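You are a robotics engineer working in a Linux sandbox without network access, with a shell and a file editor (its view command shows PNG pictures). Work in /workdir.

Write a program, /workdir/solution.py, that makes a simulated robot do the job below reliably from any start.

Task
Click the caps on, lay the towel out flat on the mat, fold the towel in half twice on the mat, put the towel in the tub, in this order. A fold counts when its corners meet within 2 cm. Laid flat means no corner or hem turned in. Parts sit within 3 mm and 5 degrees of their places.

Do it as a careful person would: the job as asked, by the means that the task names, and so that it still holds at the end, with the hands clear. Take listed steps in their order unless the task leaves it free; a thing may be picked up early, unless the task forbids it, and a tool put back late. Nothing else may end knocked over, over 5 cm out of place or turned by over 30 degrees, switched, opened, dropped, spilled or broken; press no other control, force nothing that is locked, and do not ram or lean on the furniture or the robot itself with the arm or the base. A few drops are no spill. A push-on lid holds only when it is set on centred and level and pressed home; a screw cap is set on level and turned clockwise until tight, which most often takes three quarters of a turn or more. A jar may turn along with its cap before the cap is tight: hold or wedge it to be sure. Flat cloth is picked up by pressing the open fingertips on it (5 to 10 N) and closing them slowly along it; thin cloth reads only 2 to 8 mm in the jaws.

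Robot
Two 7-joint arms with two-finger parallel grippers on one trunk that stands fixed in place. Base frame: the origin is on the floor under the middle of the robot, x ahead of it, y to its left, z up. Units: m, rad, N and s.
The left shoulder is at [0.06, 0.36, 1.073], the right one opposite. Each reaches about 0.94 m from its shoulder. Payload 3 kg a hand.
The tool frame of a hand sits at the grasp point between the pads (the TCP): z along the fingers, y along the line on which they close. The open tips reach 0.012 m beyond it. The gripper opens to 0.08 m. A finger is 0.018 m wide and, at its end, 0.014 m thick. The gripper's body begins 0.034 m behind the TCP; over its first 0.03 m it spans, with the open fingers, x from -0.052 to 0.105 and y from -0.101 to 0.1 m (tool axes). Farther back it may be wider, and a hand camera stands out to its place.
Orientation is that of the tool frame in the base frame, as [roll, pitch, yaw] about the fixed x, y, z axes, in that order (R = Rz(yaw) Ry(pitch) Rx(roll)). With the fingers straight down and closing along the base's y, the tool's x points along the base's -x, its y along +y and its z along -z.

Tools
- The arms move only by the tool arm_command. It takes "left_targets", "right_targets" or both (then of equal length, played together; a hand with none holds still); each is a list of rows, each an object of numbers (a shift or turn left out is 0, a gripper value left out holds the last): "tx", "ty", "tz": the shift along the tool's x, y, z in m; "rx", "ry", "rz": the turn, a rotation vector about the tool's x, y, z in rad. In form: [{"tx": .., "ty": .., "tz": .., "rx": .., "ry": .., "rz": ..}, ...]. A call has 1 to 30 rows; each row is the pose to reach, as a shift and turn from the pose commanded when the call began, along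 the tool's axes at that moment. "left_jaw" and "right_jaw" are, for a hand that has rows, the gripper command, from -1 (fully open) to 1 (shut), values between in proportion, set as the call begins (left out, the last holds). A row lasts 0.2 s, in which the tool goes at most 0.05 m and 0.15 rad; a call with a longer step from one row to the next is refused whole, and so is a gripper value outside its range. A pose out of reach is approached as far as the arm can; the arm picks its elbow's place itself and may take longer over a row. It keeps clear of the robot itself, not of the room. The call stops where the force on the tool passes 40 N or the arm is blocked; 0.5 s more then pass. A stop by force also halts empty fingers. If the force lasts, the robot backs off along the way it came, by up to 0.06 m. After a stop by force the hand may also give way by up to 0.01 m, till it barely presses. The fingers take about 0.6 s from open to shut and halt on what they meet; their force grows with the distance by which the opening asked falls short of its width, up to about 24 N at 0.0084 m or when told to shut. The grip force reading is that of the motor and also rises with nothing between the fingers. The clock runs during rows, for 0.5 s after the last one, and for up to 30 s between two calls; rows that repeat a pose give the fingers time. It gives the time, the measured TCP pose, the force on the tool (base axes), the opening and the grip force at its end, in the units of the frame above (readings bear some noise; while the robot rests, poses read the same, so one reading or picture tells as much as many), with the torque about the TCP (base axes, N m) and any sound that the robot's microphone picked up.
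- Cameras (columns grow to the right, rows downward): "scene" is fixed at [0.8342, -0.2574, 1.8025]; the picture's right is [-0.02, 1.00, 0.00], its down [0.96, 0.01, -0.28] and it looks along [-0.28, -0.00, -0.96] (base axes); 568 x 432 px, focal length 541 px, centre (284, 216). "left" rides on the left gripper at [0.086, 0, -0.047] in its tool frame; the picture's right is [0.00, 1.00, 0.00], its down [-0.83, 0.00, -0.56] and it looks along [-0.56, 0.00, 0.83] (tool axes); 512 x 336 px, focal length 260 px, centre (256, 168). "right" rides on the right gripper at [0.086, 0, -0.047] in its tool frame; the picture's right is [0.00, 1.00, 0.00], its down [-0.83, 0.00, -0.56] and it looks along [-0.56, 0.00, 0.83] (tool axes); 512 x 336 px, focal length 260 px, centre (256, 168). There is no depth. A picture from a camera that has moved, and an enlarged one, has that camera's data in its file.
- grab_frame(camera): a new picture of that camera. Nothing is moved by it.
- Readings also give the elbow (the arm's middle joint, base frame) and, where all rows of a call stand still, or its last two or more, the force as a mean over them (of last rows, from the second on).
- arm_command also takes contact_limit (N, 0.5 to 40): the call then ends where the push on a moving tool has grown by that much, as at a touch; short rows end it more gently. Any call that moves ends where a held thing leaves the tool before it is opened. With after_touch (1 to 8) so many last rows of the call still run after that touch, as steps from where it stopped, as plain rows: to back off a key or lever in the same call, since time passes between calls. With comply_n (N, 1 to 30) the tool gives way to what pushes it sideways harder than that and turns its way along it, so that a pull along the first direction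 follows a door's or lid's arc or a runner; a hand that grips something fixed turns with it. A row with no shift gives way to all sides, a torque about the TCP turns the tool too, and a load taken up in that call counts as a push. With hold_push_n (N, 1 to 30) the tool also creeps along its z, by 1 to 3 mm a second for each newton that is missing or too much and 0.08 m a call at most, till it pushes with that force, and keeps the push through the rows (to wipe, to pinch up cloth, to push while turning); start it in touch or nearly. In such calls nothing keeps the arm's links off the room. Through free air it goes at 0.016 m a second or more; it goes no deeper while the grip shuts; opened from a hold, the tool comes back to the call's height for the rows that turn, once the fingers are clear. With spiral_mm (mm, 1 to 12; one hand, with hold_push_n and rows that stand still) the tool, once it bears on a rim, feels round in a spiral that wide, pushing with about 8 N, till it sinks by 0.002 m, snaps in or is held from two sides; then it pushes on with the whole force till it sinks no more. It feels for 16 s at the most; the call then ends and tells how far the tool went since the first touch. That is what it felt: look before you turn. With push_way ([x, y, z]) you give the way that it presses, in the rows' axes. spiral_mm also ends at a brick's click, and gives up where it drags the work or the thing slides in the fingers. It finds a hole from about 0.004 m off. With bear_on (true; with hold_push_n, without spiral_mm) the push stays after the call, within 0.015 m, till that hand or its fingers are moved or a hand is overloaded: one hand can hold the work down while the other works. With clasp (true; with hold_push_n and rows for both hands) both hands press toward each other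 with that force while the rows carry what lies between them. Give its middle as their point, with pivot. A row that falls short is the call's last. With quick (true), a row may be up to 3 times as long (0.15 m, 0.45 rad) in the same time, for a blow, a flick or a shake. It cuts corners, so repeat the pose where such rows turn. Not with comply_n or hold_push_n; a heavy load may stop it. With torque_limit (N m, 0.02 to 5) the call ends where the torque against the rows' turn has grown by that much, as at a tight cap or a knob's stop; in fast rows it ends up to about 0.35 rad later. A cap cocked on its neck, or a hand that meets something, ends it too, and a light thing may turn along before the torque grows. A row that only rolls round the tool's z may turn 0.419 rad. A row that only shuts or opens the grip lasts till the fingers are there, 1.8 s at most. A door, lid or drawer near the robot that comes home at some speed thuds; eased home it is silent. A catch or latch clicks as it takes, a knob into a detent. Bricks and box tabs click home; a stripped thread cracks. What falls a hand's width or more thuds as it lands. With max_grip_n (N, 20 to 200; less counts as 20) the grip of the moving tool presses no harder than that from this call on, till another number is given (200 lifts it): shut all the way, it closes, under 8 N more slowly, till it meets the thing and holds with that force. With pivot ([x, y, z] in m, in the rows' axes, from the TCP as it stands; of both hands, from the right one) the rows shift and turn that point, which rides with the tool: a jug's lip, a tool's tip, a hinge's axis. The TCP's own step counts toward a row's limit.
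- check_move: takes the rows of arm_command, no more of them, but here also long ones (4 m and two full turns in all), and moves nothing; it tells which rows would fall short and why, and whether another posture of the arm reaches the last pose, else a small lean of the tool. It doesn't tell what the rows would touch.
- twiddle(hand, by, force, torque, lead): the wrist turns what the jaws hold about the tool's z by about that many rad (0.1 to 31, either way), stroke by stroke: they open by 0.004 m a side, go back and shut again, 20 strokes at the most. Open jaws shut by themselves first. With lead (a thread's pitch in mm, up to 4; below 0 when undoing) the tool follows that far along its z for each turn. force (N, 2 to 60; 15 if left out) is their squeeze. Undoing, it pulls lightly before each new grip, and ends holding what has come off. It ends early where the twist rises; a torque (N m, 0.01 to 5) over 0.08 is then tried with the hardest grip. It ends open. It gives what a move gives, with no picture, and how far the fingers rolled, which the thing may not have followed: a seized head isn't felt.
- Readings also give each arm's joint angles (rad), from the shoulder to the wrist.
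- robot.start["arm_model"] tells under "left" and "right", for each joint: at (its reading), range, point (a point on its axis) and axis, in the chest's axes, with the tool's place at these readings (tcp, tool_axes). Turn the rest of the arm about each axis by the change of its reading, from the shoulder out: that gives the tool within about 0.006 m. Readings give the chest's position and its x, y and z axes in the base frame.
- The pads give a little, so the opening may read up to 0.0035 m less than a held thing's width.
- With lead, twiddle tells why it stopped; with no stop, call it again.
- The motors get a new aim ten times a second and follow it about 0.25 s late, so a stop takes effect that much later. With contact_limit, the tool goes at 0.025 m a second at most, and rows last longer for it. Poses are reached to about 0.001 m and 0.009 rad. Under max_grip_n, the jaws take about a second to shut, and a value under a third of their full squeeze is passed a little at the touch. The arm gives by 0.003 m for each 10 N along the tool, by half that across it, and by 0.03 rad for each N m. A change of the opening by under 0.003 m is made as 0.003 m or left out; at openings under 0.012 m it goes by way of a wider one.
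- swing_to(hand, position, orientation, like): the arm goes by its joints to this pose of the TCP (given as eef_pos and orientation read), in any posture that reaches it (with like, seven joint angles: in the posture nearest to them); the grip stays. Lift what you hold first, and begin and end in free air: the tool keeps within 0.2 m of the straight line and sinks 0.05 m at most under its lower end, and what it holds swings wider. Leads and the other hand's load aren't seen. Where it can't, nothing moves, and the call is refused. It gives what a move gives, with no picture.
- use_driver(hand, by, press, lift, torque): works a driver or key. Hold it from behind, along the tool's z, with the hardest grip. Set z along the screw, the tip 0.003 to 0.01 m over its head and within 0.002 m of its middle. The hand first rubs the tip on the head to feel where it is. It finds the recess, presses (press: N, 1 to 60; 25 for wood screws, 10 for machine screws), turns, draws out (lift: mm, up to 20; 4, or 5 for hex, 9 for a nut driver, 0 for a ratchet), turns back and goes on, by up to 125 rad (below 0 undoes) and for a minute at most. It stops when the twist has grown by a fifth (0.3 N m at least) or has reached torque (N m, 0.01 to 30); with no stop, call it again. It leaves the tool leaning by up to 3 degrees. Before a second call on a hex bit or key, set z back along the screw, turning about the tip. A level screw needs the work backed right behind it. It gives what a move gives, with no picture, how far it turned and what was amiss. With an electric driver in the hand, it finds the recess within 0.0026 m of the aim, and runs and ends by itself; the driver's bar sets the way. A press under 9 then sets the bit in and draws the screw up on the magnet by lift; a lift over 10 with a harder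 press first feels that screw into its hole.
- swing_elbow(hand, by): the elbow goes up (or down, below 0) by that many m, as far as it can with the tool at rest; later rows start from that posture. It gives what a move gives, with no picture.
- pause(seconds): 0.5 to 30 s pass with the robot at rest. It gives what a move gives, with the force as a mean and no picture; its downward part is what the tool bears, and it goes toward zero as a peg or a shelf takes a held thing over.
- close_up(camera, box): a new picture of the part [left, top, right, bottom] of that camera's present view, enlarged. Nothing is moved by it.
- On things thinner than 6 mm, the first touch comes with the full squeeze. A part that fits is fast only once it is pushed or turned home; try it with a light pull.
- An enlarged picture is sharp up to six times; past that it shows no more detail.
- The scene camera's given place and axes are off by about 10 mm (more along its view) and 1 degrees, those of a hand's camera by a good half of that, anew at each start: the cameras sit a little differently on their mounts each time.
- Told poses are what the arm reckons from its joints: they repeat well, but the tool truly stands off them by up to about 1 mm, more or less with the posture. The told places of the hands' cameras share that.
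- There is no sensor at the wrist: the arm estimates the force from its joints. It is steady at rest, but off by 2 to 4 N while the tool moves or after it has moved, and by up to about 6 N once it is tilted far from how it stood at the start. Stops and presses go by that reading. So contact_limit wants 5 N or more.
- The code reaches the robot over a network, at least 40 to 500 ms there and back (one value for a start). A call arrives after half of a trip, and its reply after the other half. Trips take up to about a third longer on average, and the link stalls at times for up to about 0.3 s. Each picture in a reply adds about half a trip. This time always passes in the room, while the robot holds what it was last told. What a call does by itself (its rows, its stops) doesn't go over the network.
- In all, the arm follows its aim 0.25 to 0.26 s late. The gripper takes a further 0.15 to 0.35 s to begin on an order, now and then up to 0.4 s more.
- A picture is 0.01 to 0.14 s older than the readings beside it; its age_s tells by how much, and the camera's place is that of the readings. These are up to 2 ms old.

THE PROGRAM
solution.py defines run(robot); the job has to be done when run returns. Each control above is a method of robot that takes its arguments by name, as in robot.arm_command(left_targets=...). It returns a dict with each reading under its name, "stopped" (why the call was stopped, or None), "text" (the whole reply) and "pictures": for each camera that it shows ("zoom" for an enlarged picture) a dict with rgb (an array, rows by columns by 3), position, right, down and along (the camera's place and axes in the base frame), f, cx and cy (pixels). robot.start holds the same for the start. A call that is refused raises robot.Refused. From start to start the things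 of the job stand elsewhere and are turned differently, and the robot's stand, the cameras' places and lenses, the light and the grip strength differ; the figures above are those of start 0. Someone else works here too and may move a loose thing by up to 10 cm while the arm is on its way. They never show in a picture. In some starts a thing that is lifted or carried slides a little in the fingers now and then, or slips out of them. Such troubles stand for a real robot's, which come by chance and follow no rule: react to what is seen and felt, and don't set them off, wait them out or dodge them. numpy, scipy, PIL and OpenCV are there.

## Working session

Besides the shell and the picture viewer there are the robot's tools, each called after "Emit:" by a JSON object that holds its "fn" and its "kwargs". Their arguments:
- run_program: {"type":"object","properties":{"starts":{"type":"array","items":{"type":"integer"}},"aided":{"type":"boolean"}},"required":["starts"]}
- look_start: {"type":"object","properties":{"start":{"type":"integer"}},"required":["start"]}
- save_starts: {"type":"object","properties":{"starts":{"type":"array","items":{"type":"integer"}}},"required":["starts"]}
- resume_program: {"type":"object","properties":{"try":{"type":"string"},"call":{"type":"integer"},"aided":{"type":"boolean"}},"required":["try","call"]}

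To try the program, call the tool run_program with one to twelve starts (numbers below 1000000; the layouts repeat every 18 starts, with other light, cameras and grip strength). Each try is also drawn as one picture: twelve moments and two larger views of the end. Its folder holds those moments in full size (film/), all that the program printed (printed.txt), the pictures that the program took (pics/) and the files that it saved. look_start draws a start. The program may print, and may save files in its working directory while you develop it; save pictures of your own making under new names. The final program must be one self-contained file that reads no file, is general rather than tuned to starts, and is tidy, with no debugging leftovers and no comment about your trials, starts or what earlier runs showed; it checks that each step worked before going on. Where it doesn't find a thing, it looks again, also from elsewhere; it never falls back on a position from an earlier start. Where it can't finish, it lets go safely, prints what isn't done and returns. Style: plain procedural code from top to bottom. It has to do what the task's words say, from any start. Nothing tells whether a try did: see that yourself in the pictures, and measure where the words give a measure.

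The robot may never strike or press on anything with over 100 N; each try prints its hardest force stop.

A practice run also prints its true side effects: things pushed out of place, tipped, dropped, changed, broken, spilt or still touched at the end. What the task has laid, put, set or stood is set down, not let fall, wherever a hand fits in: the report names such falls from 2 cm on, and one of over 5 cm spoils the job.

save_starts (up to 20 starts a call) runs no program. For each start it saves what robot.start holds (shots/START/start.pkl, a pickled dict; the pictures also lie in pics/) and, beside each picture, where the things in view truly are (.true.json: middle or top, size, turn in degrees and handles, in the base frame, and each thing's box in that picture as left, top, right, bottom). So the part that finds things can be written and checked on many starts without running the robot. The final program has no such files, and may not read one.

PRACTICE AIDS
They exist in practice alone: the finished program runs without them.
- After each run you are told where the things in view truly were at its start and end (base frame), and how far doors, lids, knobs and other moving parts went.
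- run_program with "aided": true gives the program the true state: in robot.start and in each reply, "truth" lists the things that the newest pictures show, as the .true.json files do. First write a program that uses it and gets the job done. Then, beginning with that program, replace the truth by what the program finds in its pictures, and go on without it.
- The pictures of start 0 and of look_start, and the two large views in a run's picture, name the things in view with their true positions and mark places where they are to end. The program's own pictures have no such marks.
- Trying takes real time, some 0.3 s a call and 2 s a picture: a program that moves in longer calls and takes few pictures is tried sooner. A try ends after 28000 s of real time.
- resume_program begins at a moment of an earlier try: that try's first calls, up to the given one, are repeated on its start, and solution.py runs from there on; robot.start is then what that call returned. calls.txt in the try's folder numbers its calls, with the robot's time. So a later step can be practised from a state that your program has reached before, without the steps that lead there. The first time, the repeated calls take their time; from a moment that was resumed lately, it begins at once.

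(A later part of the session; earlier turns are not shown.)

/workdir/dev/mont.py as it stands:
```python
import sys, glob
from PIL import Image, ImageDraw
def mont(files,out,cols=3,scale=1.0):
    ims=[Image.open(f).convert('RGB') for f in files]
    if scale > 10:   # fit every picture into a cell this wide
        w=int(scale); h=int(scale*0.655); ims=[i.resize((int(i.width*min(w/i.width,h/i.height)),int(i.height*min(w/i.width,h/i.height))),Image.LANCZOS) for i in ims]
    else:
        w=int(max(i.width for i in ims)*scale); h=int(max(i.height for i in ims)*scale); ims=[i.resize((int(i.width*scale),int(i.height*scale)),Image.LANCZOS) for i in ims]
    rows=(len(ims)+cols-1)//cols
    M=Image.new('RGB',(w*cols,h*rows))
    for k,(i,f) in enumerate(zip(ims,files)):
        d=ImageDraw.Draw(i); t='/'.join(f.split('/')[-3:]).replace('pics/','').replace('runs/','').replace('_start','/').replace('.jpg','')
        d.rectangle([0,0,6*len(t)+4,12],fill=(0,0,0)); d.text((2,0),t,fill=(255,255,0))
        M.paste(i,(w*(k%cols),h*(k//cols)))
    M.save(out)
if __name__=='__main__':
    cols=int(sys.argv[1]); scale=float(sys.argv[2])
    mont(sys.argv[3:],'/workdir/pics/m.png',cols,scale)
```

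```bash
cd /workdir && sed -n 1,330p src/a_base.py
```

```text
"""Click the port caps on, lay the towel flat on the mat, fold it twice and put it in the tub.

A hand's pose is [x, y, z, yaw, lean_x, lean_y]: the TCP, the turn about the vertical (0: closing
along y, camera on the robot's side) and how far the fingers lean toward +x and +y (rad).
"""
import itertools
from types import SimpleNamespace

import cv2
import numpy as np
from scipy.optimize import least_squares
from scipy.spatial.transform import Rotation

TABLE = 0.74
MAT_TOP = 0.741
MAT_SIDE = 0.36
TIP = 0.012                     # the fingertips reach this far beyond the TCP
SIDES = ("left", "right")
OTHER = {"left": "right", "right": "left"}
INWARD = {"left": -1, "right": 1}
CHEST = np.array([0.0, 0.0, 1.073])
SHOULDER = {side: CHEST + [0.06, -0.36 * INWARD[side], 0.0] for side in SIDES}
FINGERS_DOWN = np.diag([-1.0, 1.0, -1.0])

# The bench around the mat's middle, as boxes (x from, x to, y from, y to, top).
BENCH = np.array([
    [-2.0, 2.0, -1.0, -0.395, 3.0],         # wall
    [-0.35, 1.0, 0.555, 1.5, 0.88],         # side counter
    [-0.15, 0.6, 0.585, 1.5, 0.96],         # things on the counter
    [0.05, 0.6, 0.61, 1.5, 1.22],           # press
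    [0.33, 0.7, -0.21, 0.21, 1.01],         # leaflet
    [0.22, 0.27, -0.165, -0.115, 0.815],    # filter bell
    [0.22, 0.29, -0.09, 0.06, 0.78],        # filter base
    [0.245, 0.265, -0.025, -0.005, 0.867],  # its stem
    [0.22, 0.25, 0.085, 0.115, 0.79],       # new screen
    [0.235, 0.265, 0.145, 0.175, 0.79],     # burnt screen
    [0.26, 0.30, 0.20, 0.24, 0.751],        # screen retainer
    [0.135, 0.225, -0.33, -0.21, 0.77],     # scrap tray
])

W = SimpleNamespace()           # the robot, its last readings and what has been found so far


class Unfinished(Exception):
    """A step could not be done."""


# ---------------------------------------------------------------- geometry

def unit(v):
    v = np.asarray(v, float)
    return v / max(np.linalg.norm(v), 1e-9)


def heading(v):
    return float(np.arctan2(v[1], v[0]))


def toward(angle):
    return np.array([np.cos(angle), np.sin(angle)])


def left_of(v):
    return np.array([-v[1], v[0]])


def wrap(angle, period=2 * np.pi):
    return (angle + period / 2) % period - period / 2


def pose_at(xy, z, yaw=0.0, lean=(0.0, 0.0)):
    return np.array([xy[0], xy[1], z, yaw, lean[0], lean[1]], float)


def raised(pose, by):
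    return pose + [0, 0, by, 0, 0, 0]


def axes_of(pose):
    """The tool's axes at a pose, or at each of several."""
    pose = np.asarray(pose)
    lean = Rotation.from_rotvec(pose[..., [5, 4, 3]] * [1, -1, 0])
    return (lean * Rotation.from_rotvec(pose[..., 3:4] * [0, 0, 1])).as_matrix() @ FINGERS_DOWN


# ---------------------------------------------------------------- room for the arms

def arm_frames(side, joints):
    """For rows of joint angles: a point on each joint's axis, the axes, the TCP and the tool's axes."""
    model = W.robot.start["arm_model"][side]
    turn, shift = np.tile(np.eye(3), (len(joints), 1, 1)), np.tile(CHEST, (len(joints), 1))
    points, axes = [], []
    for angle, point, axis in zip((joints - model["at"]).T, model["point"], model["axis"]):
        points.append(turn @ point + shift)
        axes.append(turn @ axis)
        cross = np.cross(np.eye(3), axis)
        angle = angle[:, None, None]
        turn = turn @ (np.eye(3) + np.sin(angle) * cross + (1 - np.cos(angle)) * (cross @ cross))
        shift = points[-1] - turn @ point
    return (np.stack(points, 1), np.stack(axes, 1), turn @ model["tcp"] + shift,
            turn @ np.transpose(model["tool_axes"]))


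def posture(side, poses, tuck=0.0):
    """Joint angles for poses, with the elbow up and `tuck` m inward, and how far each falls short."""
    poses = np.atleast_2d(poses)
    wanted, limits = axes_of(poses), np.array(W.robot.start["arm_model"][side]["range"])
    out = poses[:, :2] - 0.207 * wanted[:, :2, 2] - SHOULDER[side][:2]
    bearing = np.arctan2(out[:, 1], out[:, 0])
    inward = INWARD[side] * np.c_[-np.sin(bearing), np.cos(bearing), 0 * bearing]
    joints = np.tile([8 * tuck, 0.4, -8 * tuck, 2.0, 0.0, 0.8, 0.0], (len(poses), 1))
    joints[:, 0] += INWARD[side] * bearing
    joints[:, 6] += INWARD[side] * (bearing - poses[:, 3])
    easy = np.diag([0, 0, 0.002, 0, 0.004, 0, 0])
    for _ in range(16):
        points, axes, tcp, tool = arm_frames(side, joints)
        miss = np.c_[poses[:, :3] - tcp, 0.15 * np.cross(tool, wanted, axis=1).sum(2)]
        elbow = np.cross(axes, points[:, 3:4] - points) @ inward[..., None] * (np.arange(7) < 3)[:, None]
        slopes = np.concatenate([np.cross(axes, tcp[:, None] - points), 0.3 * axes, 0.06 * elbow,
                                 np.broadcast_to(easy, (len(poses), 7, 7))], 2)
        errors = np.c_[miss, 0.06 * (tuck - ((points[:, 3] - SHOULDER[side]) * inward).sum(1)), -joints @ easy]
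        normal = slopes @ slopes.transpose(0, 2, 1) + 2e-5 * np.eye(7)
        change = np.linalg.solve(normal, slopes @ errors[..., None])[..., 0]
        joints = joints + change / np.maximum(1, abs(change).max(1, keepdims=True) / 0.4)
        joints = np.clip(joints, limits[:, 0] + [0.1, 0.1, 0.1, 0.55, 0.1, 0.1, 0.1], limits[:, 1] - 0.06)
    return joints, np.linalg.norm(miss, axis=1)


def followed(side, joints, start, end):
    """The postures that the arm passes on a straight way, and how far it falls short at the end."""
    limits = np.array(W.robot.start["arm_model"][side]["range"])
    steps = 2 + int(np.linalg.norm(end[:3] - start[:3]) / 0.02 + np.linalg.norm(end[3:] - start[3:]) / 0.1)
    poses, path = np.linspace(start, end, steps), []
    for position, wanted in zip(poses[:, :3], axes_of(poses)):
        for _ in range(3):
            points, axes, tcp, tool = (part[0] for part in arm_frames(side, joints[None]))
            miss = np.r_[position - tcp, 0.5 * np.cross(tool, wanted, axis=0).sum(1)]
            free = (joints > limits[:, 0]) & (joints < limits[:, 1])
            slopes = np.c_[np.cross(axes, tcp - points), axes] * np.where(free, 1, 0.1)[:, None]
            change = slopes @ np.linalg.solve(slopes.T @ slopes + 1e-4 * np.eye(6), miss)
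            joints = np.clip(joints + change * np.where(free, 1, 0.1), limits[:, 0], limits[:, 1])
        path.append(joints)
    return np.array(path), float(np.linalg.norm(miss * [1, 1, 1, 0.2, 0.2, 0.2]))


def hand_balls(gap):
    """Balls (x, y, z, radius) in tool axes that cover the hand; the last six are the fingers."""
    balls = [(x, y, z, 0.008) for x in (-0.018, 0.018) for y in np.linspace(-0.093, 0.093, 11)
             for z in (-0.042, -0.09)]
    balls += [(-0.044, y, z, 0.008) for y in (-0.01, 0.01) for z in (-0.046, -0.07)]
    balls += [(0.09, 0, -0.054, 0.02), (0.055, 0, -0.068, 0.012), (0, 0, -0.13, 0.048)]
    balls += [(0, way * (gap / 2 + out), z, 0.009) for way in (-1, 1)
              for out, z in ((0.006, 0.002), (0.008, -0.012), (0.016, -0.027))]
    return np.array(balls)


def arm_balls(side, joints, gap):
    """For rows of joint angles, the centres and radii of balls that cover the links and the hand."""
    points, axes, tcp, tool = arm_frames(side, joints)
    elbow, wrist, forearm, along = points[:, 3], points[:, 5], INWARD[side] * axes[:, 4], tool[..., 2]
    across = -INWARD[side] * np.cross(along, tcp - wrist) / 0.088
    links = [(tcp - 0.207 * along, 0.05), (tcp - 0.257 * along, 0.048), (wrist, 0.06),
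             (wrist + 0.075 * across, 0.055), (wrist - 0.12 * forearm + 0.07 * across, 0.04),
             (wrist - 0.24 * forearm, 0.065), (elbow + 0.065 * axes[:, 3], 0.065),
             (elbow - 0.065 * axes[:, 3], 0.065)]
    hand = hand_balls(gap)
    centres = np.concatenate([np.stack([centre for centre, _ in links], 1),
                              tcp[:, None] + hand[:, :3] @ tool.transpose(0, 2, 1)], 1)
    return centres, np.r_[[radius + 0.01 for _, radius in links], hand[:, 3]]


def box_gap(centres, radii, boxes):
    """For each set of balls, the least distance to boxes that stand up from the floor."""
    p = centres[..., None, :]
    d = np.stack([np.maximum(boxes[:, 0] - p[..., 0], p[..., 0] - boxes[:, 1]),
                  np.maximum(boxes[:, 2] - p[..., 1], p[..., 1] - boxes[:, 3]),
                  p[..., 2] - boxes[:, 4]], -1)
    outside = np.linalg.norm(np.maximum(d, 0), axis=-1) + np.minimum(d.max(-1), 0)
    return (outside - radii[:, None]).min((-1, -2))


def clearance(side, joints, gap=0.0, things=None):
    """For rows of joint angles, the arm's least distance from the bench and the things on it."""
    centres, radii = arm_balls(side, joints, gap)
    gaps = [box_gap(centres - [*W.mat, 0], radii, BENCH), (centres[..., 2] - radii)[:, :-6].min(1) - TABLE + 0.004]
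    for middle, yaw, boxes in W.things.values() if things is None else things:
        turn = Rotation.from_rotvec([0, 0, yaw]).as_matrix()
        gaps.append(box_gap((centres - [*middle, 0]) @ turn, radii, boxes))
    return np.min(gaps, 0)


def room(side, poses, gap=0.0, things=None, tuck=0.0):
    """The clearance at each pose; below zero also where the pose is out of reach."""
    joints, miss = posture(side, poses, tuck)
    return np.where(miss < 0.001, clearance(side, joints, gap, things), -0.01 - miss)


def room_between(joints):
    """The least distance between the two arms, for rows of joint angles ({side: rows})."""
    (a, a_radii), (b, b_radii) = (arm_balls(side, np.atleast_2d(joints[side]), 0.05) for side in SIDES)
    return (np.linalg.norm(a[:, :, None] - b[:, None], axis=-1) - a_radii[:, None] - b_radii).min((1, 2))


def way_room(ways, starts):
    """The least room that the arms have on their ways ({side: poses}) from postures ({side: joints})."""
    paths, space = {side: joints_of(side) for side in SIDES}, 0.012
    for side, way in ways.items():
        path = [starts[side][None]]
        for start, end in zip(way, way[1:]):
            leg, miss = followed(side, path[-1][-1], start, end)
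            path.append(leg[np.linspace(0, len(leg) - 1, 7, dtype=int)[1:]])
            space = min(space, 0.012 - 3 * max(miss - 0.002, 0))
        paths[side] = np.vstack(path)
        space = min(space, clearance(side, paths[side], 0.03).min())
    return min(space, room_between(paths).min())


def within_reach(side, pose):
    """The pose, leaned away from the shoulder or toward it as far as is needed to reach it."""
    distance = np.linalg.norm(pose[:3] - SHOULDER[side])
    if 0.37 < distance < 0.55:
        return pose
    out = unit(pose[:2] - SHOULDER[side][:2]) * (1.2 if distance > 0.5 else -0.5)
    leaned = pose + np.outer(np.linspace(0, 1, 25), [0, 0, 0, 0, *out])
    return leaned[np.maximum(posture(side, leaned)[1], 0.0008).argmin()]


# ---------------------------------------------------------------- motion

def call(control, **arguments):
    reply = getattr(W.robot, control)(**arguments)
    W.now.update(reply)
    W.snaps += "snap" in reply.get("heard", "")
    return reply


def measured(side):
    axes = Rotation.from_euler("xyz", W.now[side + "_orientation"]).as_matrix()
    return np.array(W.now[side + "_eef_pos"]), axes


def joints_of(side):
    return np.array(W.now[side + "_joint angles"])


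def pose_of(side):
    position, axes = measured(side)
    lean = unit(axes[:2, 2]) * np.arccos(np.clip(-axes[2, 2], -1, 1))
    upright = axes_of(pose_at((0, 0), 0, 0, lean)) @ FINGERS_DOWN
    yaw = heading(-(upright.T @ axes)[:, 0])
    guess = heading(position - SHOULDER[side]) - INWARD[side] * joints_of(side)[6]
    return np.array([*position, guess + wrap(yaw - guess), *lean])


def opening(side):
    return W.now[side + "_finger_gap"]


def jaw_value(gap):
    return float(np.clip(1 - gap / 0.04, -1, 1))


def row_to(origin, pose):
    position, axes = origin
    shift = axes.T @ (pose[:3] - position)
    turn = Rotation.from_matrix(axes.T @ axes_of(pose)).as_rotvec()
    return dict(zip(("tx", "ty", "tz", "rx", "ry", "rz"), map(float, (*shift, *turn))))


def move(ways, step=0.045, gaps=None, rest=0, **options):
    """Take hands through their poses together ({side: poses}); returns why it stopped, if it did."""
    ways = {side: np.vstack([pose_of(side), poses]) for side, poses in ways.items()}
    legs = np.diff(np.stack(list(ways.values())), axis=1)
    cost = np.maximum(np.linalg.norm(legs[..., :3], axis=-1) / step,
                      np.linalg.norm(legs[..., 3:], axis=-1) / 0.13).max(0) + 1e-6
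    knots = np.r_[0, np.cumsum(cost)]
    times = np.linspace(0, knots[-1], int(np.ceil(knots[-1])) + 1)[1:]
    times = np.r_[times, [knots[-1]] * rest]
    paths = {side: np.stack([np.interp(times, knots, column) for column in way.T], 1)
             for side, way in ways.items()}
    origins = {side: measured(side) for side in ways}
    options.update({side + "_jaw": jaw_value(gap) for side, gap in (gaps or {}).items()})
    for first in range(0, len(times), 30):
        part = {side: path[first:first + 30] for side, path in paths.items()}
        rows = {side + "_targets": [row_to(origins[side], pose) for pose in part[side]] for side in ways}
        stopped = call("arm_command", **rows, **options)["stopped"]
        if stopped:
            return stopped
        origins = {side: (part[side][-1, :3], axes_of(part[side][-1])) for side in ways}
    return None


def stand(sides, rows=1, gap=None, **options):
    """Keep hands where they are for some rows, with a new opening if one is given."""
    for side in sides:
        options[side + "_targets"] = [{"tz": 0.0}] * rows
        if gap is not None:
            options[side + "_jaw"] = jaw_value(gap)
    return call("arm_command", **options)


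def swing(side, pose, joints):
    """Take a hand to a pose by its joints, so that the arm ends in a known posture; if need be, from further out."""
    for out in (0.0, 0.04, 0.08):
        aim = within_reach(side, pose + pose_at((out, 0.0), 0.0)) if out else pose
        angles = Rotation.from_matrix(axes_of(aim)).as_euler("xyz")
        try:
            call("swing_to", hand=side, position=aim[:3].tolist(), orientation=angles.tolist(), like=joints.tolist())
        except W.robot.Refused:
            say('REFUSED', out)
            continue
        if not out:
            return
        break
    move({side: pose})


def travel(side, goal, gap=None, height=0.90, tuck=0.0, above=0.0):
    """Take a hand to a pose, or to a point `above` it, by a way that is clear of the room and the other arm."""
    here, hover, ways = pose_of(side), raised(goal, above), []
    arrived = followed(side, posture(side, goal, tuck)[0][0], goal, hover)[0][-1]
    for lift, inset in ((0, 0), (0, 0.05), (0.03, 0.05), (0.03, 0.1), (0.08, 0.1), (0.15, 0.15)):
        ends, legs, short = [], [], 0.0
        for pose, joints in ((here, joints_of(side)), (hover, arrived)):
            end = pose.copy()
            if end[2] < height + lift + 0.03 * bool(inset):
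                end[:3] = *(end[:2] + inset * unit(W.mat + [-0.05, 0] - end[:2])), max(end[2], height + lift)
                end = within_reach(side, end)
            leg, miss = followed(side, joints, pose, end)
            ends, legs, short = ends + [end], legs + [leg], max(short, miss - 0.002)
```

```bash
cd /workdir && sed -n 330,420p src/a_base.py; python3 dev/brief.py runs/094_start5 runs/094_start0 | cut -c1-200; ls runs/094_start5 runs/094_start0
```

```text
            ends, legs, short = ends + [end], legs + [leg], max(short, miss - 0.002)
        path = np.vstack([legs[0][1:], np.linspace(legs[0][-1], legs[1][-1], 16), legs[1][:0:-1]])
        crossing = slice(len(legs[0]), len(legs[0]) + 14)
        space = min(clearance(side, path[crossing], 0.06).min(), clearance(side, path).min() + 0.012, 0.012,
                    room_between({side: path, OTHER[side]: joints_of(OTHER[side])}).min() + 0.02) - 3 * short
        ways.append((space, ends, legs[1][-1]))
        if space == 0.012:
            break
    space, ends, joints = max(ways, key=lambda way: way[0])
    if space < 0.008: say('tight way', space)
    if np.linalg.norm(ends[0] - here) > 0.005:
        move({side: ends[0]})
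    swing(side, ends[1], joints)
    if gap is not None or np.linalg.norm(ends[1] - hover) > 0.001:
        move({side: hover}, gaps=None if gap is None else {side: gap})


def parking(side):
    """A pose from which the arm hides nothing on the mat and leaves the other arm its room."""
    if side == "left":
        return pose_at((0.38, W.mat[1] + 0.56), 1.08, -np.pi / 2)
    return pose_at((0.44, min(W.mat[1] - 0.22, -0.37)), 1.02)


def holds_cloth(side):
    return 0.0011 < opening(side) < 0.022


def park(*sides):
    """Take hands out of the way, unless they hold the towel."""
    for side in sides:
        if not holds_cloth(side) and np.linalg.norm(pose_of(side)[:3] - parking(side)[:3]) > 0.01:
            travel(side, parking(side))


# ---------------------------------------------------------------- cameras

def colour_cast(rgb):
    """The tint that a camera gives to the grey things which fill most of its view."""
    pixels = cv2.blur(rgb.astype(np.float32), (5, 5))[::4, ::4].reshape(-1, 3)
    pixels = pixels[(pixels.min(1) > 50) & (pixels.max(1) < 245)]
    tints, cast = pixels / pixels.mean(1, keepdims=True), np.ones(3, np.float32)
    for spread in (0.16, 0.08, 0.04):
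        grey = abs(tints - cast).max(1) < spread
        if grey.sum() > 100:
            cast = np.median(tints[grey], 0)
    return cast


def corrected(picture, camera, error=None):
    """A picture with its camera's true place, from the error of the mount (turn, shift)."""
    error = W.error[camera] if error is None else error
    axes = np.stack([picture["right"], picture["down"], picture["along"]], 1)
    return SimpleNamespace(rgb=picture["rgb"], told=picture, camera=camera, f=picture["f"],
                           centre=np.array([picture["cx"], picture["cy"]]) - 0.5,
                           eye=picture["position"] + axes @ error[3:],
                           axes=axes @ cv2.Rodrigues(np.array(error[:3], float))[0])


def look(camera):
    return corrected(call("grab_frame", camera=camera)["pictures"][camera], camera)


def expected_view(side, position, axes):
    """The camera of a hand whose tool is at this position, with these axes."""
    start = W.robot.start
    view = corrected(start["pictures"][side], side)
    turn = axes @ Rotation.from_euler("xyz", start[side + "_orientation"]).as_matrix().T
    view.eye, view.axes = position + turn @ (view.eye - start[side + "_eef_pos"]), turn @ view.axes
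    return view


def close_look(camera, points, margin):
    """An enlarged picture of the part of a hand camera's view that holds the points."""
    view = expected_view(camera, *measured(camera))
    pixels, size = project(view, points), np.array(view.rgb.shape[1::-1])
    low = np.clip(pixels.min(0) - margin, 0, size - 40)
    high = np.clip(pixels.max(0) + margin, low + 40, size)
    reply = call("close_up", camera=camera, box=[int(v) for v in (*low, *high)])
    return corrected(reply["pictures"]["zoom"], camera)


def project(view, points):
    local = (np.asarray(points, float) - view.eye) @ view.axes
    return view.centre + view.f * local[..., :2] / np.maximum(local[..., 2:], 1e-3)


def on_plane(view, pixels, z):
    flat = (np.asarray(pixels, float) - view.centre) / view.f
    rays = np.concatenate([flat, np.ones_like(flat[..., :1])], -1) @ view.axes.T
    return view.eye[:2] + rays[..., :2] * (z - view.eye[2]) / np.minimum(rays[..., 2:], -1e-3)
094_start5 one@19 tips@37 bared@47 None@53 one@73 None@78 one@97 None@102 one@124 r2.8 aslant@139 hem@158 c.941/t13 c.963/t12 c1.01/t14 U13 c1.01/t0 c1.01/t0 c1.02/t0 c1.02/t0 cap
094_start0 one@19 r2.4 aslant@34 hem@55 c.873/t0 c.916/t0 hem@120 c.868/t0 c.904/t0 c.951/t0 c.949/t0 c.963/t0 c.935/t0 c.957/t0 hem@304 c.899/t0 c.921/t0 c.938/t0 cap
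runs/094_start0:
calls.txt
film
film.png
log.jsonl
notes.txt
pics
printed.txt
s01_one.jpg
s02_two.jpg
s03_two.jpg
s04_flat.jpg
s05_two.jpg
s06_flat.jpg
s07_flat.jpg
s08_flat.jpg
s09_flat.jpg
s10_flat.jpg
s11_flat.jpg
s12_flat.jpg
s13_two.jpg
s14_flat.jpg
s15_flat.jpg
s16_two.jpg
solution.py
state.pkl

runs/094_start5:
calls.txt
film
film.png
log.jsonl
notes.txt
pics
printed.txt
s01_one.jpg
s02_two.jpg
s03_apex.jpg
s04_letgo.jpg
s05_one.jpg
s06_letgo.jpg
s07_one.jpg
s08_letgo.jpg
s09_one.jpg
s10_two.jpg
s11_two.jpg
s12_flat.jpg
s13_flat.jpg
s14_unroll.jpg
s15_drawout.jpg
s16_flat.jpg
s17_flat.jpg
s18_flat.jpg
s19_flat.jpg
solution.py
state.pkl
```

```bash
cd /workdir && grep -v "^ *$" runs/094_start5/printed.txt | cut -c1-220 | tail -60; echo ------; grep -n -B6 -A8 "CARRY FAILED" runs/094_start8/printed.txt | cut -c1-240
```

```text
------
```

```bash
cd /workdir && cut -c1-220 runs/094_start5/notes.txt | tail -42; echo ------; grep -n -B8 -A4 "CARRY FAILED" runs/094_start8/notes.txt | cut -c1-240; echo -----; cut -c1-200 runs/094_start0/notes.txt; python3 dev/mont.py 4 480 runs/094_start0/s0[3-9]*.jpg runs/094_start0/s1[0-6]*.jpg runs/094_start5/s1[89]*.jpg
```

```text
[127 250s] tail 0.4029 0.7831 0.4562 1
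[127 250s] pair (2,1) ((1.993,-1.906),0,<x=(-0.1,0.14) y=0.08 lean=0 turned=F back=0 length=0.2 slack=0>)
[134 264s] ridge 2.5 r z3.2 F9.8 gap2.8 
[135 266s] hang 0.329
[139 274s] did aslant
[143 280s] tail 0.362 0.6973 0.3923 1
[143 280s] pair (1,10) ((-1.566,0.05582),0,<x=(0.165,-0.155) y=0 lean=0 turned=T back=1 length=0.265 slack=0.01>)
[151 296s] pinch X [1. 1.] 0 lean0.0 r z0.9 F0.1 gap2.0 
[154 302s] hang 0.278
[158 313s] did hem
[167 326s] SEEN 0.941 [267. 296. 276. 291.] [ 0. 13.  0.  0.] bow 9.2 off 164
[176 348s] stroke l y-0.8 l0.0 g16 s7 F[-1.  1.  1.] r y-0.8 l0.1 g16 s27 F[ 1. -1.  2.]
[192 372s] POSTURE [ 0.36 -0.09 -0.02  2.13  0.1   1.38  0.31] [ 0.25 -0.09  0.09  2.13  0.11  1.38  0.3 ]
[194 374s] SEEN 0.963 [273. 295. 282. 288.] [ 0. 12.  0.  0.] bow 7.0 off 164
[203 392s] stroke l y-2.4 l0.0 g16 s24 F[3. 4. 4.] r y0.8 l0.0 g16 s50 F[1. 2. 6.]
[218 419s] SEEN 1.017 [292. 291. 293. 294.] [ 0. 14.  0.  0.] bow 8.9 off 196
[218 419s] unroll 0.01355
[218 419s] true before (94,-174,9) (-195,-163,6) (-180,129,12) (98,104,13) open 0.99
[224 430s] stroke l y-2.4 l0.0 g0 s39 F[3. 3. 4.]
[233 442s] true unrolled (94,-174,9) (-195,-163,6) (-180,129,12) (73,81,14) open 0.94
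[239 455s] stroke l y-2.5 l0.0 g0 s45 F[-3. -1.  4.]
[251 469s] true mended (94,-174,9) (-195,-163,6) (-180,129,12) (106,105,15) open 0.98
[251 469s] SEEN 1.010 [295. 285. 291. 295.] [0. 0. 0. 0.] bow 4.6 off 197
[260 486s] stroke l y-0.8 l0.0 g16 s7 F[-3.  1.  5.] r y-0.8 l0.0 g16 s15 F[-4. -0.  7.]
[278 508s] SEEN 1.010 [290. 291. 289. 297.] [0. 0. 0. 0.] bow 6.0 off 197
[287 524s] ODD row 3 (right hand): the force on the tool passed its limit at 40 
[288 526s] ODD row 2 (right hand): the force on the tool passed its limit at 40 
[289 527s] ODD row 3 (right hand): the force on the tool passed its limit at 40 
[290 528s] ODD row 3 (right hand): the force on the tool passed its limit at 40 
[290 529s] stroke l y-2.4 l0.0 g16 s22 F[ 1.  0. -1.] r y0.7 l0.0 g16 s18 F[ 1. -0.  2.]
[294 533s] ODD row 2 (right hand): the force on the tool passed its limit at 40 
[295 535s] ODD row 1 (right hand): the force on the tool passed its limit at 40 
[307 554s] SEEN 1.021 [289. 294. 292. 297.] [0. 0. 0. 0.] bow 4.0 off 198
[316 569s] stroke l y-0.8 l0.0 g16 s4 F[ 1. -3.  3.] r y-0.8 l0.0 g16 s6 F[-4.  3.  4.]
[334 591s] SEEN 1.025 [290. 294. 293. 296.] [0. 0. 0. 0.] bow 3.7 off 196
[343 608s] ODD row 4 (right hand): the force on the tool passed its limit at 40 
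[344 609s] ODD row 3 (right hand): the force on the tool passed its limit at 40 
[345 610s] ODD row 3 (right hand): the force on the tool passed its limit at 40 
[346 612s] ODD row 3 (right hand): the force on the tool passed its limit at 40 
[346 614s] stroke l y-2.4 l0.0 g16 s22 F[-1. -0.  2.] r y0.7 l0.0 g16 s17 F[ 0. -1.  2.]
[351 618s] ODD row 2 (right hand): the force on the tool passed its limit at 40 
[360 639s] UNFINISHED cap
------
23-[117 244s] fold plan (1,2) (([-1.578  0.001  0.1  ],[ 1.555 -0.002 -0.1  ]),0,[0.031 0.   ])
24-[123 257s] chord l (292,1)
25-[123 257s] offset l 0.3 len 294.1
26-[124 257s] chord r (298.5,-2.25)
27-[124 257s] offset r -3.9 len 291.1
28-[128 263s] ODD row 1 (right hand): the force on the tool passed its limit at 40 
29-[129 265s] ridge 2.5 l z3.4 F1.3 gap6.5 
30-[129 265s] ridge 2.5 r z3.4 F1.2 gap18.9 
31:[130 270s] CARRY FAILED None
32-[134 277s] FAILED
-----
[2 4s] tub [-0.1   0.32] 0.0005655 ([-0.1    0.324])
[9 12s] SEEN 0.271 [127. 136. 188. 188.] [19.  0. 25. 22.] bow 22.0 off 390
[16 25s] pinch X [5. 3.] 0 lean0.1 l z1.4 F0.5 gap2.7 
[19 36s] did one
[22 39s] tail 0.3672 0.8613 0.4127 1
[22 39s] pair (2,1) ((1.639,-2.003),0,<x=(-0.1,0.14) y=0.08 lean=0 turned=F back=0 length=0.2 slack=0>)
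[29 53s] ridge 2.5 r z3.4 F6.0 gap2.4 
[30 56s] hang 0.302
[34 64s] did aslant
[38 70s] tail 0.3268 0.04674 0.497 2
[38 70s] pair (1,10) ((-1.574,-0.1278),0,<x=(0.165,-0.155) y=0.0006731 lean=0 turned=T back=1 length=0.265 slack=0.01>)
[46 86s] pinch X [-1.  3.] 0 lean0.0 r z1.4 F1.6 gap2.7 
[51 96s] hang 0.262
[55 107s] did hem
[64 120s] SEEN 0.873 [248. 285. 284. 279.] [0. 0. 0. 0.] bow 25.7 off 165
[73 137s] ODD row 6 (right hand): the force on the tool passed its limit at 40 
[74 139s] ODD row 4 (right hand): the force on the tool passed its limit at 40 
[75 141s] ODD row 7 (right hand): the force on the tool passed its limit at 40 
[76 143s] ODD row 3 (right hand): the force on the tool passed its limit at 40 
[76 144s] stroke l y-2.8 l0.6 g16 s46 F[-1.  1. -0.] r y0.8 l0.0 g16 s6 F[ 2. -1.  2.]
[94 172s] SEEN 0.916 [237. 301. 298. 273.] [0. 0. 0. 0.] bow 19.2 off 174
[94 172s] pair (10,20) ((-0.7742,0.8923),0,<x=(0.165,-0.155) y=0.0006731 lean=0 turned=T back=1 length=0.265 slack=0.01>)
[102 188s] pinch X [ 4. -5.] 0 lean0.0 l z3.4 F-1.3 gap10.5 
[111 200s] pinch X [-8.  4.] 0 lean0.0 r z1.4 F-1.3 gap2.4 
[116 210s] hang 0.268
[120 221s] did hem
[129 234s] SEEN 0.868 [268. 270. 271. 280.] [0. 0. 0. 0.] bow 18.4 off 161
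[138 256s] stroke l y-0.7 l0.0 g16 s6 F[-4.  2. 11.] r y-0.7 l0.0 g16 s47 F[-0.  2.  4.]
[153 275s] SEEN 0.904 [272. 280. 265. 292.] [0. 0. 0. 0.] bow 19.9 off 166
[162 291s] ODD row 7 (right hand): the force on the tool passed its limit at 40 
[163 293s] ODD row 5 (right hand): the force on the tool passed its limit at 40 
[164 295s] ODD row 5 (right hand): the force on the tool passed its limit at 40 
[165 299s] stroke l y-2.7 l0.4 g16 s39 F[-1. -1.  1.] r y0.8 l0.0 g16 s7 F[-2.  1.  9.]
[183 324s] SEEN 0.951 [269. 291. 284. 291.] [0. 0. 0. 0.] bow 9.0 off 172
[192 343s] stroke l y-0.7 l0.1 g16 s8 F[ 2. -0.  2.] r y-0.7 l0.0 g16 s23 F[-1.  3.  5.]
[207 364s] SEEN 0.949 [269. 284. 283. 288.] [0. 0. 0. 0.] bow 11.7 off 168
[216 382s] stroke l y-2.7 l0.4 g16 s8 F[-4. -1.  4.] r y0.8 l0.0 g16 s15 F[5. 1. 5.]
[231 406s] SEEN 0.963 [270. 286. 284. 294.] [0. 0. 0. 0.] bow 10.8 off 168
[240 424s] stroke l y-0.7 l0.1 g16 s2 F[ 1. -4.  4.] r y-0.7 l0.0 g16 s18 F[-3.  3.  9.]
[255 444s] SEEN 0.935 [261. 291. 272. 294.] [0. 0. 0. 0.] bow 17.2 off 163
[264 462s] stroke l y-2.7 l0.4 g16 s6 F[-2. -3.  3.] r y0.8 l0.0 g16 s18 F[3. 3. 6.]
[279 483s] SEEN 0.957 [265. 293. 282. 296.] [0. 0. 0. 0.] bow 17.3 off 173
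[279 483s] pair (16,10) ((-0.6996,0.8467),0,<x=(0.165,-0.155) y=0.0006731 lean=0 turned=T back=1 length=0.265 slack=0.01>)
[287 498s] pinch X [ 4. -4.] 0 lean0.2 l z4.8 F1.4 gap3.1 
[295 509s] pinch X [-6. 12.] 0 lean0.0 r z3.2 F0.9 gap2.0 
[300 517s] hang 0.252
[304 528s] did hem
[313 540s] SEEN 0.899 [252. 277. 276. 294.] [0. 0. 0. 0.] bow 20.5 off 165
[322 560s] stroke l y-0.7 l0.0 g16 s7 F[-2.  3.  3.] r y-0.7 l0.0 g16 s49 F[-1.  2.  6.]
[340 585s] SEEN 0.921 [263. 275. 278. 295.] [0. 0. 0. 0.] bow 18.9 off 161
[349 601s] ODD row 11 (right hand): the force on the tool passed its limit at 4 
[350 605s] ODD row 1 (right hand): the force on the tool passed its limit at 40 
[351 607s] stroke l y-2.7 l0.4 g16 s42 F[-4. -0.  4.] r y0.8 l0.0 g16 s7 F[ 2. -0.  4.]
[369 639s] SEEN 0.938 [206. 299. 305. 290.] [0. 0. 0. 0.] bow 66.6 off 194
[369 639s] pair (10,10) ((-0.7459,0.9014),0,<x=(0.165,-0.155) y=0.0006731 lean=0 turned=T back=1 length=0.265 slack=0.01>)
[370 639s] UNFINISHED cap
```

View /workdir/pics/m.png

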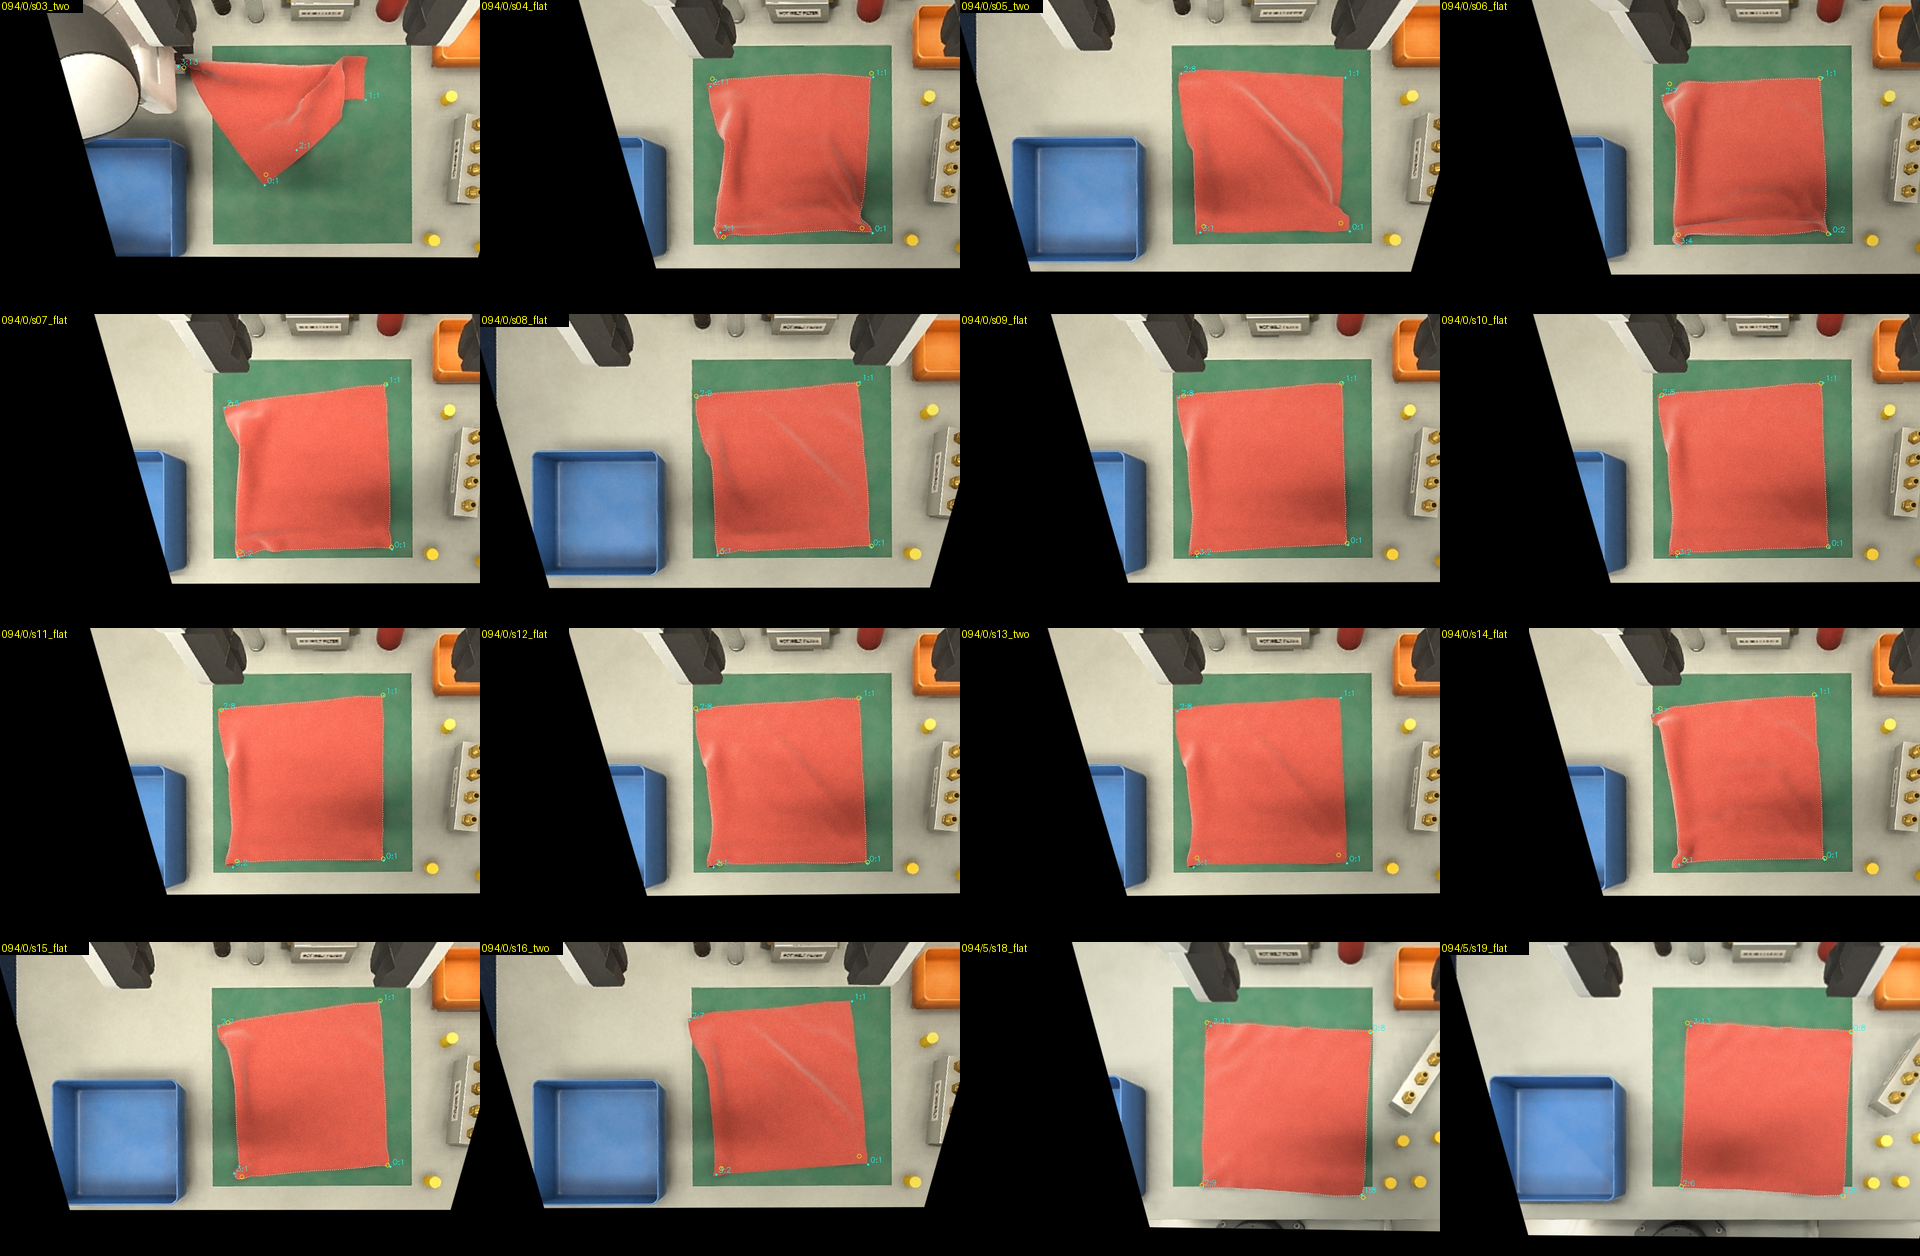

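```bash
cd /workdir && cat dev/w4.py dev/w5.py dev/mk.sh && for r in 088 089 090 091 092; do python3 dev/brief.py runs/${r}_* 2>/dev/null | cut -c1-260; done | grep -E "hem@.*hem@" ; echo; grep -hE "SEEN (0.99|1.0)" runs/0[89]*/notes.txt | awk '{print $NF}' | sort -n | uniq -c | tail -22 | tr '\n' ';'
```

```text
def job():
    do_the_towel(); say('DONE'); clear_hands(); meet('END')
def shake_out():
    raise Unfinished('no second round')
def run(robot):
    quick_begin(robot); true_things(); W.deadline = 1e9; W.cap = 500
    guarded(job)
def run(robot):
    begin(Log(robot)); W.cap = 900
    def job():
        find_mat(); keep(); say('calibrated')
        cap_the_ports(); say('CAPS', W.snaps)
        W.done, W.deadline = 1, W.now["t"] + PATIENCE
        do_the_towel(); say('DONE'); clear_hands(); meet('END')
    guarded(job)
#!/bin/bash
cd /workdir; rm -rf dev/lock*; cat src/[a-y]_*.py dev/dev.py "$@" > solution.py; python3 -m py_compile solution.py; date
python3 dev/names.py solution.py
088_start21 one@21 one@41 r2.3 aslant@57 hem@77 c.925/t22 U22 c.885/t15 hem@124 c.932/t11 cap
089_start110 one@110 tips@128 bared@138 hem@157 c.965/t8 c.984/t1 c.996/t3 c1.00/t1 hem@267 c.960/t13 c.977/t6 c1.02/t2 FLAT@327z8,9,2,2 o-0.9 o-0.1 l2.5 r2.5 S(151,300,0.97) b0 b7 b11 l3.4 r2.2 P(149,152,0.95) FOLD215 Sl3.9 Sr3.1 T(158,160,0.91) TUB21 DONE@42
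089_start111 one@113 one@133 r2.4 aslant@148 hem@167 c.906/t18 c.950/t15 c.988/t32 c.994/t34 hem@279 c.918/t16 c.932/t5 c.998/t16 c1.01/t14 c1.01/t13 c1.00/t16 hem@435 cap
089_start114 one@137 r2.7 aslant@152 hem@171 c.937/t3 c.955/t3 c.968/t3 c.992/t2 c1.00/t2 c1.00/t2 hem@328 c.951/t4 c.994/t3 c1.01/t2 FLAT@388z2,4,4,2 o-1.0 o1.5 l2.4 r2.4 CARRY@400 FAILED@404 one@448 one@467 r2.4 aslant@483 REFUSED@488 REFUSED@488 REFUSED@488
089_start115 one@111 one@131 tips@150 bared@160 hem@181 c.688/t38 hem@215 c.735/t34 hem@249 c.819/t18 c.887/t19 c.897/t5 hem@331 c.912/t17 c.967/t16 c1.00/t20 c1.01/t15 c1.01/t14 cap
089_start123 REFUSED@28 one@117 one@137 r2.9 aslant@152 CARRY@169 hem@173 one@193 None@198 one@219 r2.6 aslant@234 hem@254 c.932/t10 c.965/t2 c.993/t2 c1.01/t2 FLAT@339z10,1,4,10 o0.4 o-0.8 l2.7 r2.7 S(152,297,0.96) b0 b9 l4.8 r0.0 r2.9 P(148,152,0.95) FOLD220
090_start9 one@21 one@41 r0.3 r2.4 aslant@60 None@66 hem@97 c.928/t15 U14 c.880/t44 U44 c.703/t92 hem@160 c.893/t16 U16 c.832/t70 U70 one@213 tips@231 NOSTROKE None@237 one@259 None@264 cap
091_start15 one@21 one@41 None@46 one@66 r3.5 aslant@81 hem@102 c.638/t105 hem@134 c.652/t114 hem@166 c.626/t128 CARRY@197 hem@201 one@224 one@242 tips@261 None@267 one@292 None@297 cap
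091_start2 one@19 r2.5 aslant@34 hem@55 c.925/t0 c.985/t0 c1.02/t0 c1.02/t0 c1.03/t0 hem@199 c.998/t0 c1.01/t0 c1.02/t0 FLAT@259z2,3,2,5 o-0.0 o-1.5 l2.5 r2.5 S(152,296,0.96) b0 b10 l4.7 r2.1 P(149,154,0.95) FOLD213 Sl8.9 Sr10.3 T(149,154,0.91) TUB31 DONE@358
092_start0 one@19 r2.4 aslant@34 hem@55 c.914/t0 c.948/t0 c1.00/t0 FLAT@118z2,2,5,2 o-1.3 o1.1 l2.4 r2.4 S(151,296,0.95) b0 b10 l4.4 r6.8 P(148,149,0.95) FOLD212 Sl6.1 Sr4.4 FAILED@201 one@243 tips@263 None@269 one@291 one@311 r2.0 aslant@326 None@332 hem@363 
092_start10 one@22 r2.5 aslant@37 hem@58 c.902/t0 c.973/t10 c1.02/t7 FLAT@127z20,4,12,2 o3.0 o-2.6 l2.5 r2.5 S(153,297,0.96) b0 b7 b4 b14 l4.0 r6.5 P(148,159,0.93) FOLD232 FAILED@204 one@246 tips@264 bared@274 hem@293 c.786/t43 hem@327 c.846/t8 hem@361 c.989/t
092_start11 one@19 r2.8 aslant@34 hem@54 c.886/t0 c.919/t0 c1.01/t0 FLAT@115z3,3,5,2 o-0.8 o-1.2 l2.8 r3.2 S(154,298,0.94) b0 b8 b11 l4.0 r6.8 P(149,152,0.95) FOLD215 Sl6.4 Sr6.6 FAILED@207 one@249 tips@267 bared@277 hem@297 c.941/t13 c.958/t21 U20 c.990/t14 c
092_start12 one@19 r2.5 aslant@34 hem@54 c.891/t0 c.967/t0 c1.00/t0 FLAT@116z2,2,5,2 o-2.6 o-1.4 l2.5 r2.5 S(151,295,0.95) b0 b8 b11 l4.0 r4.0 P(151,157,0.93) FOLD218 FAILED@190 one@229 tips@247 bared@257 hem@277 c.827/t0 hem@318 c.865/t17 c.901/t22 hem@379 c.
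092_start13 one@19 r2.4 aslant@34 hem@54 c.940/t0 c.976/t0 c.998/t0 c.998/t0 c1.00/t0 FLAT@168z2,2,12,2 o3.1 o-2.5 l2.4 r2.4 S(153,296,0.95) b0 b13 l3.5 r2.1 P(150,154,0.95) FOLD216 Sl4.9 Sr3.2 FAILED@252 one@296 None@301 one@334 r2.4 aslant@349 hem@370 c.970/
092_start14 one@19 r2.5 aslant@34 hem@54 c.957/t0 c.964/t0 c.985/t0 c.999/t0 FLAT@142z2,4,10,2 o3.5 o-0.2 l2.5 r2.5 S(152,294,0.95) b0 b10 l4.0 r11.5 P(148,156,0.94) FOLD217 FAILED@210 one@256 None@261 one@281 tips@299 bared@309 hem@329 c.821/t39 U38 c.671/t99
092_start17 one@19 r2.5 aslant@34 hem@53 c.954/t0 c.989/t0 c1.01/t0 FLAT@113z5,5,2,2 o1.7 o0.6 l2.5 r2.5 S(152,297,0.96) b0 b9 l4.7 r6.8 P(150,151,0.96) FOLD213 Sl5.8 Sr4.0 FAILED@199 one@241 tips@258 bared@268 hem@289 c.720/t46 hem@323 c.940/t25 U25 c.951/t0 
092_start2 one@22 r2.7 aslant@37 hem@57 c.898/t0 hem@95 c.923/t0 c.921/t0 c.980/t0 c.989/t0 c.991/t0 c.993/t0 c.997/t0 hem@288 c.945/t0 c1.00/t0 c1.02/t0 c1.02/t0 hem@400 c.949/t0 c1.01/t13 c1.01/t7 FLAT@461z5,3,7,2 o-3.3 o0.1 l2.5 r2.5 S(151,299,0.95) b0 b13 
092_start5 one@22 r2.5 aslant@37 hem@57 c.945/t0 c.993/t0 c1.02/t0 FLAT@120z2,3,2,2 o0.1 o0.1 l2.5 r2.5 S(152,297,0.97) b0 b10 l4.2 r2.2 P(150,152,0.96) FOLD215 Sl4.8 Sr10.1 FAILED@203 one@245 r1.7 aslant@260 None@266 hem@297 c.949/t0 c.974/t0 c1.00/t0 c1.00/t

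      3 177;      2 178;      3 179;      4 180;      8 181;      3 182;      5 185;      2 186;      2 187;      2 188;      1 189;      3 190;      1 191;      6 192;      2 196;      2 197;      1 198;      1 202;      1 204;      1 209;      1 210;      1 223;
```

```bash
cd /workdir && cat dev/zm.py | head -150; cat dev/final.py
```

```text
def meet(tag):
    if not thing('towel'): return say(tag, 'unseen')
    C = true_corners()
    say(tag, 'MAX%d' % max(1000 * np.linalg.norm(a - b) for a, b in itertools.combinations(C, 2)), ' '.join('%d,%d,%d' % tuple(c) for c in np.round((C - [*W.mat, TABLE]) * 1000)))
def hem_dump(v):
    NPIC[0] += 1; cv2.imwrite('s%02d_hem.jpg' % NPIC[0], v.rgb[..., ::-1]); pickle.dump(v, open('hem%d.pkl' % NPIC[0], 'wb'))
def dump(tag, outline):
    pickle.dump((outline, true_corners() if thing('towel') else None, W.view), open('%s%d.pkl' % (tag, NPIC[0]), 'wb'))
def shot(tag, cams=('left', 'right')):
    NPIC[0] += 1
    cv2.imwrite('s%02d_%s.jpg' % (NPIC[0], tag), np.hstack([look(c).rgb[..., ::-1] for c in cams]))
def true_offset(side, grip):
    if not thing('towel'): return
    C = true_corners()[:, :2]; C = C[np.argsort(C[:, 1] * INWARD[side])[:2]]; C = C[np.argsort(C[:, 0])]
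    say('offset', side[0], '%.1f' % (1000 * (grip.pose[:2] - C.mean(0)) @ unit(C[1] - C[0])), 'len %.1f' % (1000 * np.linalg.norm(C[1] - C[0])))
def true_offset2(grips):
    if not thing('towel'): return
    C = true_corners()[:, :2]; C = C[np.argsort(C[:, 1])]; a, b = C[:2].mean(0), C[2:].mean(0)
    say('offset2', *['%.1f' % (1000 * (g.pose[:2] - (a + b) / 2) @ unit(b - a)) for g in grips.values()])
"Build the final program: the sources without their development statements."
import ast, glob, sys
DEV = {'say', 'show', 'meet', 'snap', 'dump', 'hem_dump', 'keep', 'own', 'true_offset', 'true_offset2', 'peek'}
text = ''.join(open(f).read() for f in sorted(glob.glob('/workdir/src/[a-y]_*.py')))
def is_dev(s):
    if isinstance(s, ast.Expr) and isinstance(s.value, ast.Call) and getattr(s.value.func, 'id', None) in DEV: return True
    return isinstance(s, (ast.If, ast.For)) and not s.orelse and all(map(is_dev, s.body))
drop, stay = set(), set()
def walk(node):
    for s in ast.iter_child_nodes(node):
        if isinstance(s, ast.stmt) and is_dev(s): drop.update(range(s.lineno, s.end_lineno + 1))
        else:
            if isinstance(s, ast.stmt): stay.add(s.lineno)
            walk(s)
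walk(ast.parse(text))
assert not drop & stay, [text.splitlines()[i - 1] for i in drop & stay]
out = ''.join(l for i, l in enumerate(text.splitlines(True), 1) if i not in drop)
compile(out, 'solution.py', 'exec')
open(sys.argv[1] if len(sys.argv) > 1 else '/workdir/solution.py', 'w').write(out)
print(len(out.splitlines()), 'lines; longest', max(map(len, out.splitlines())))
```

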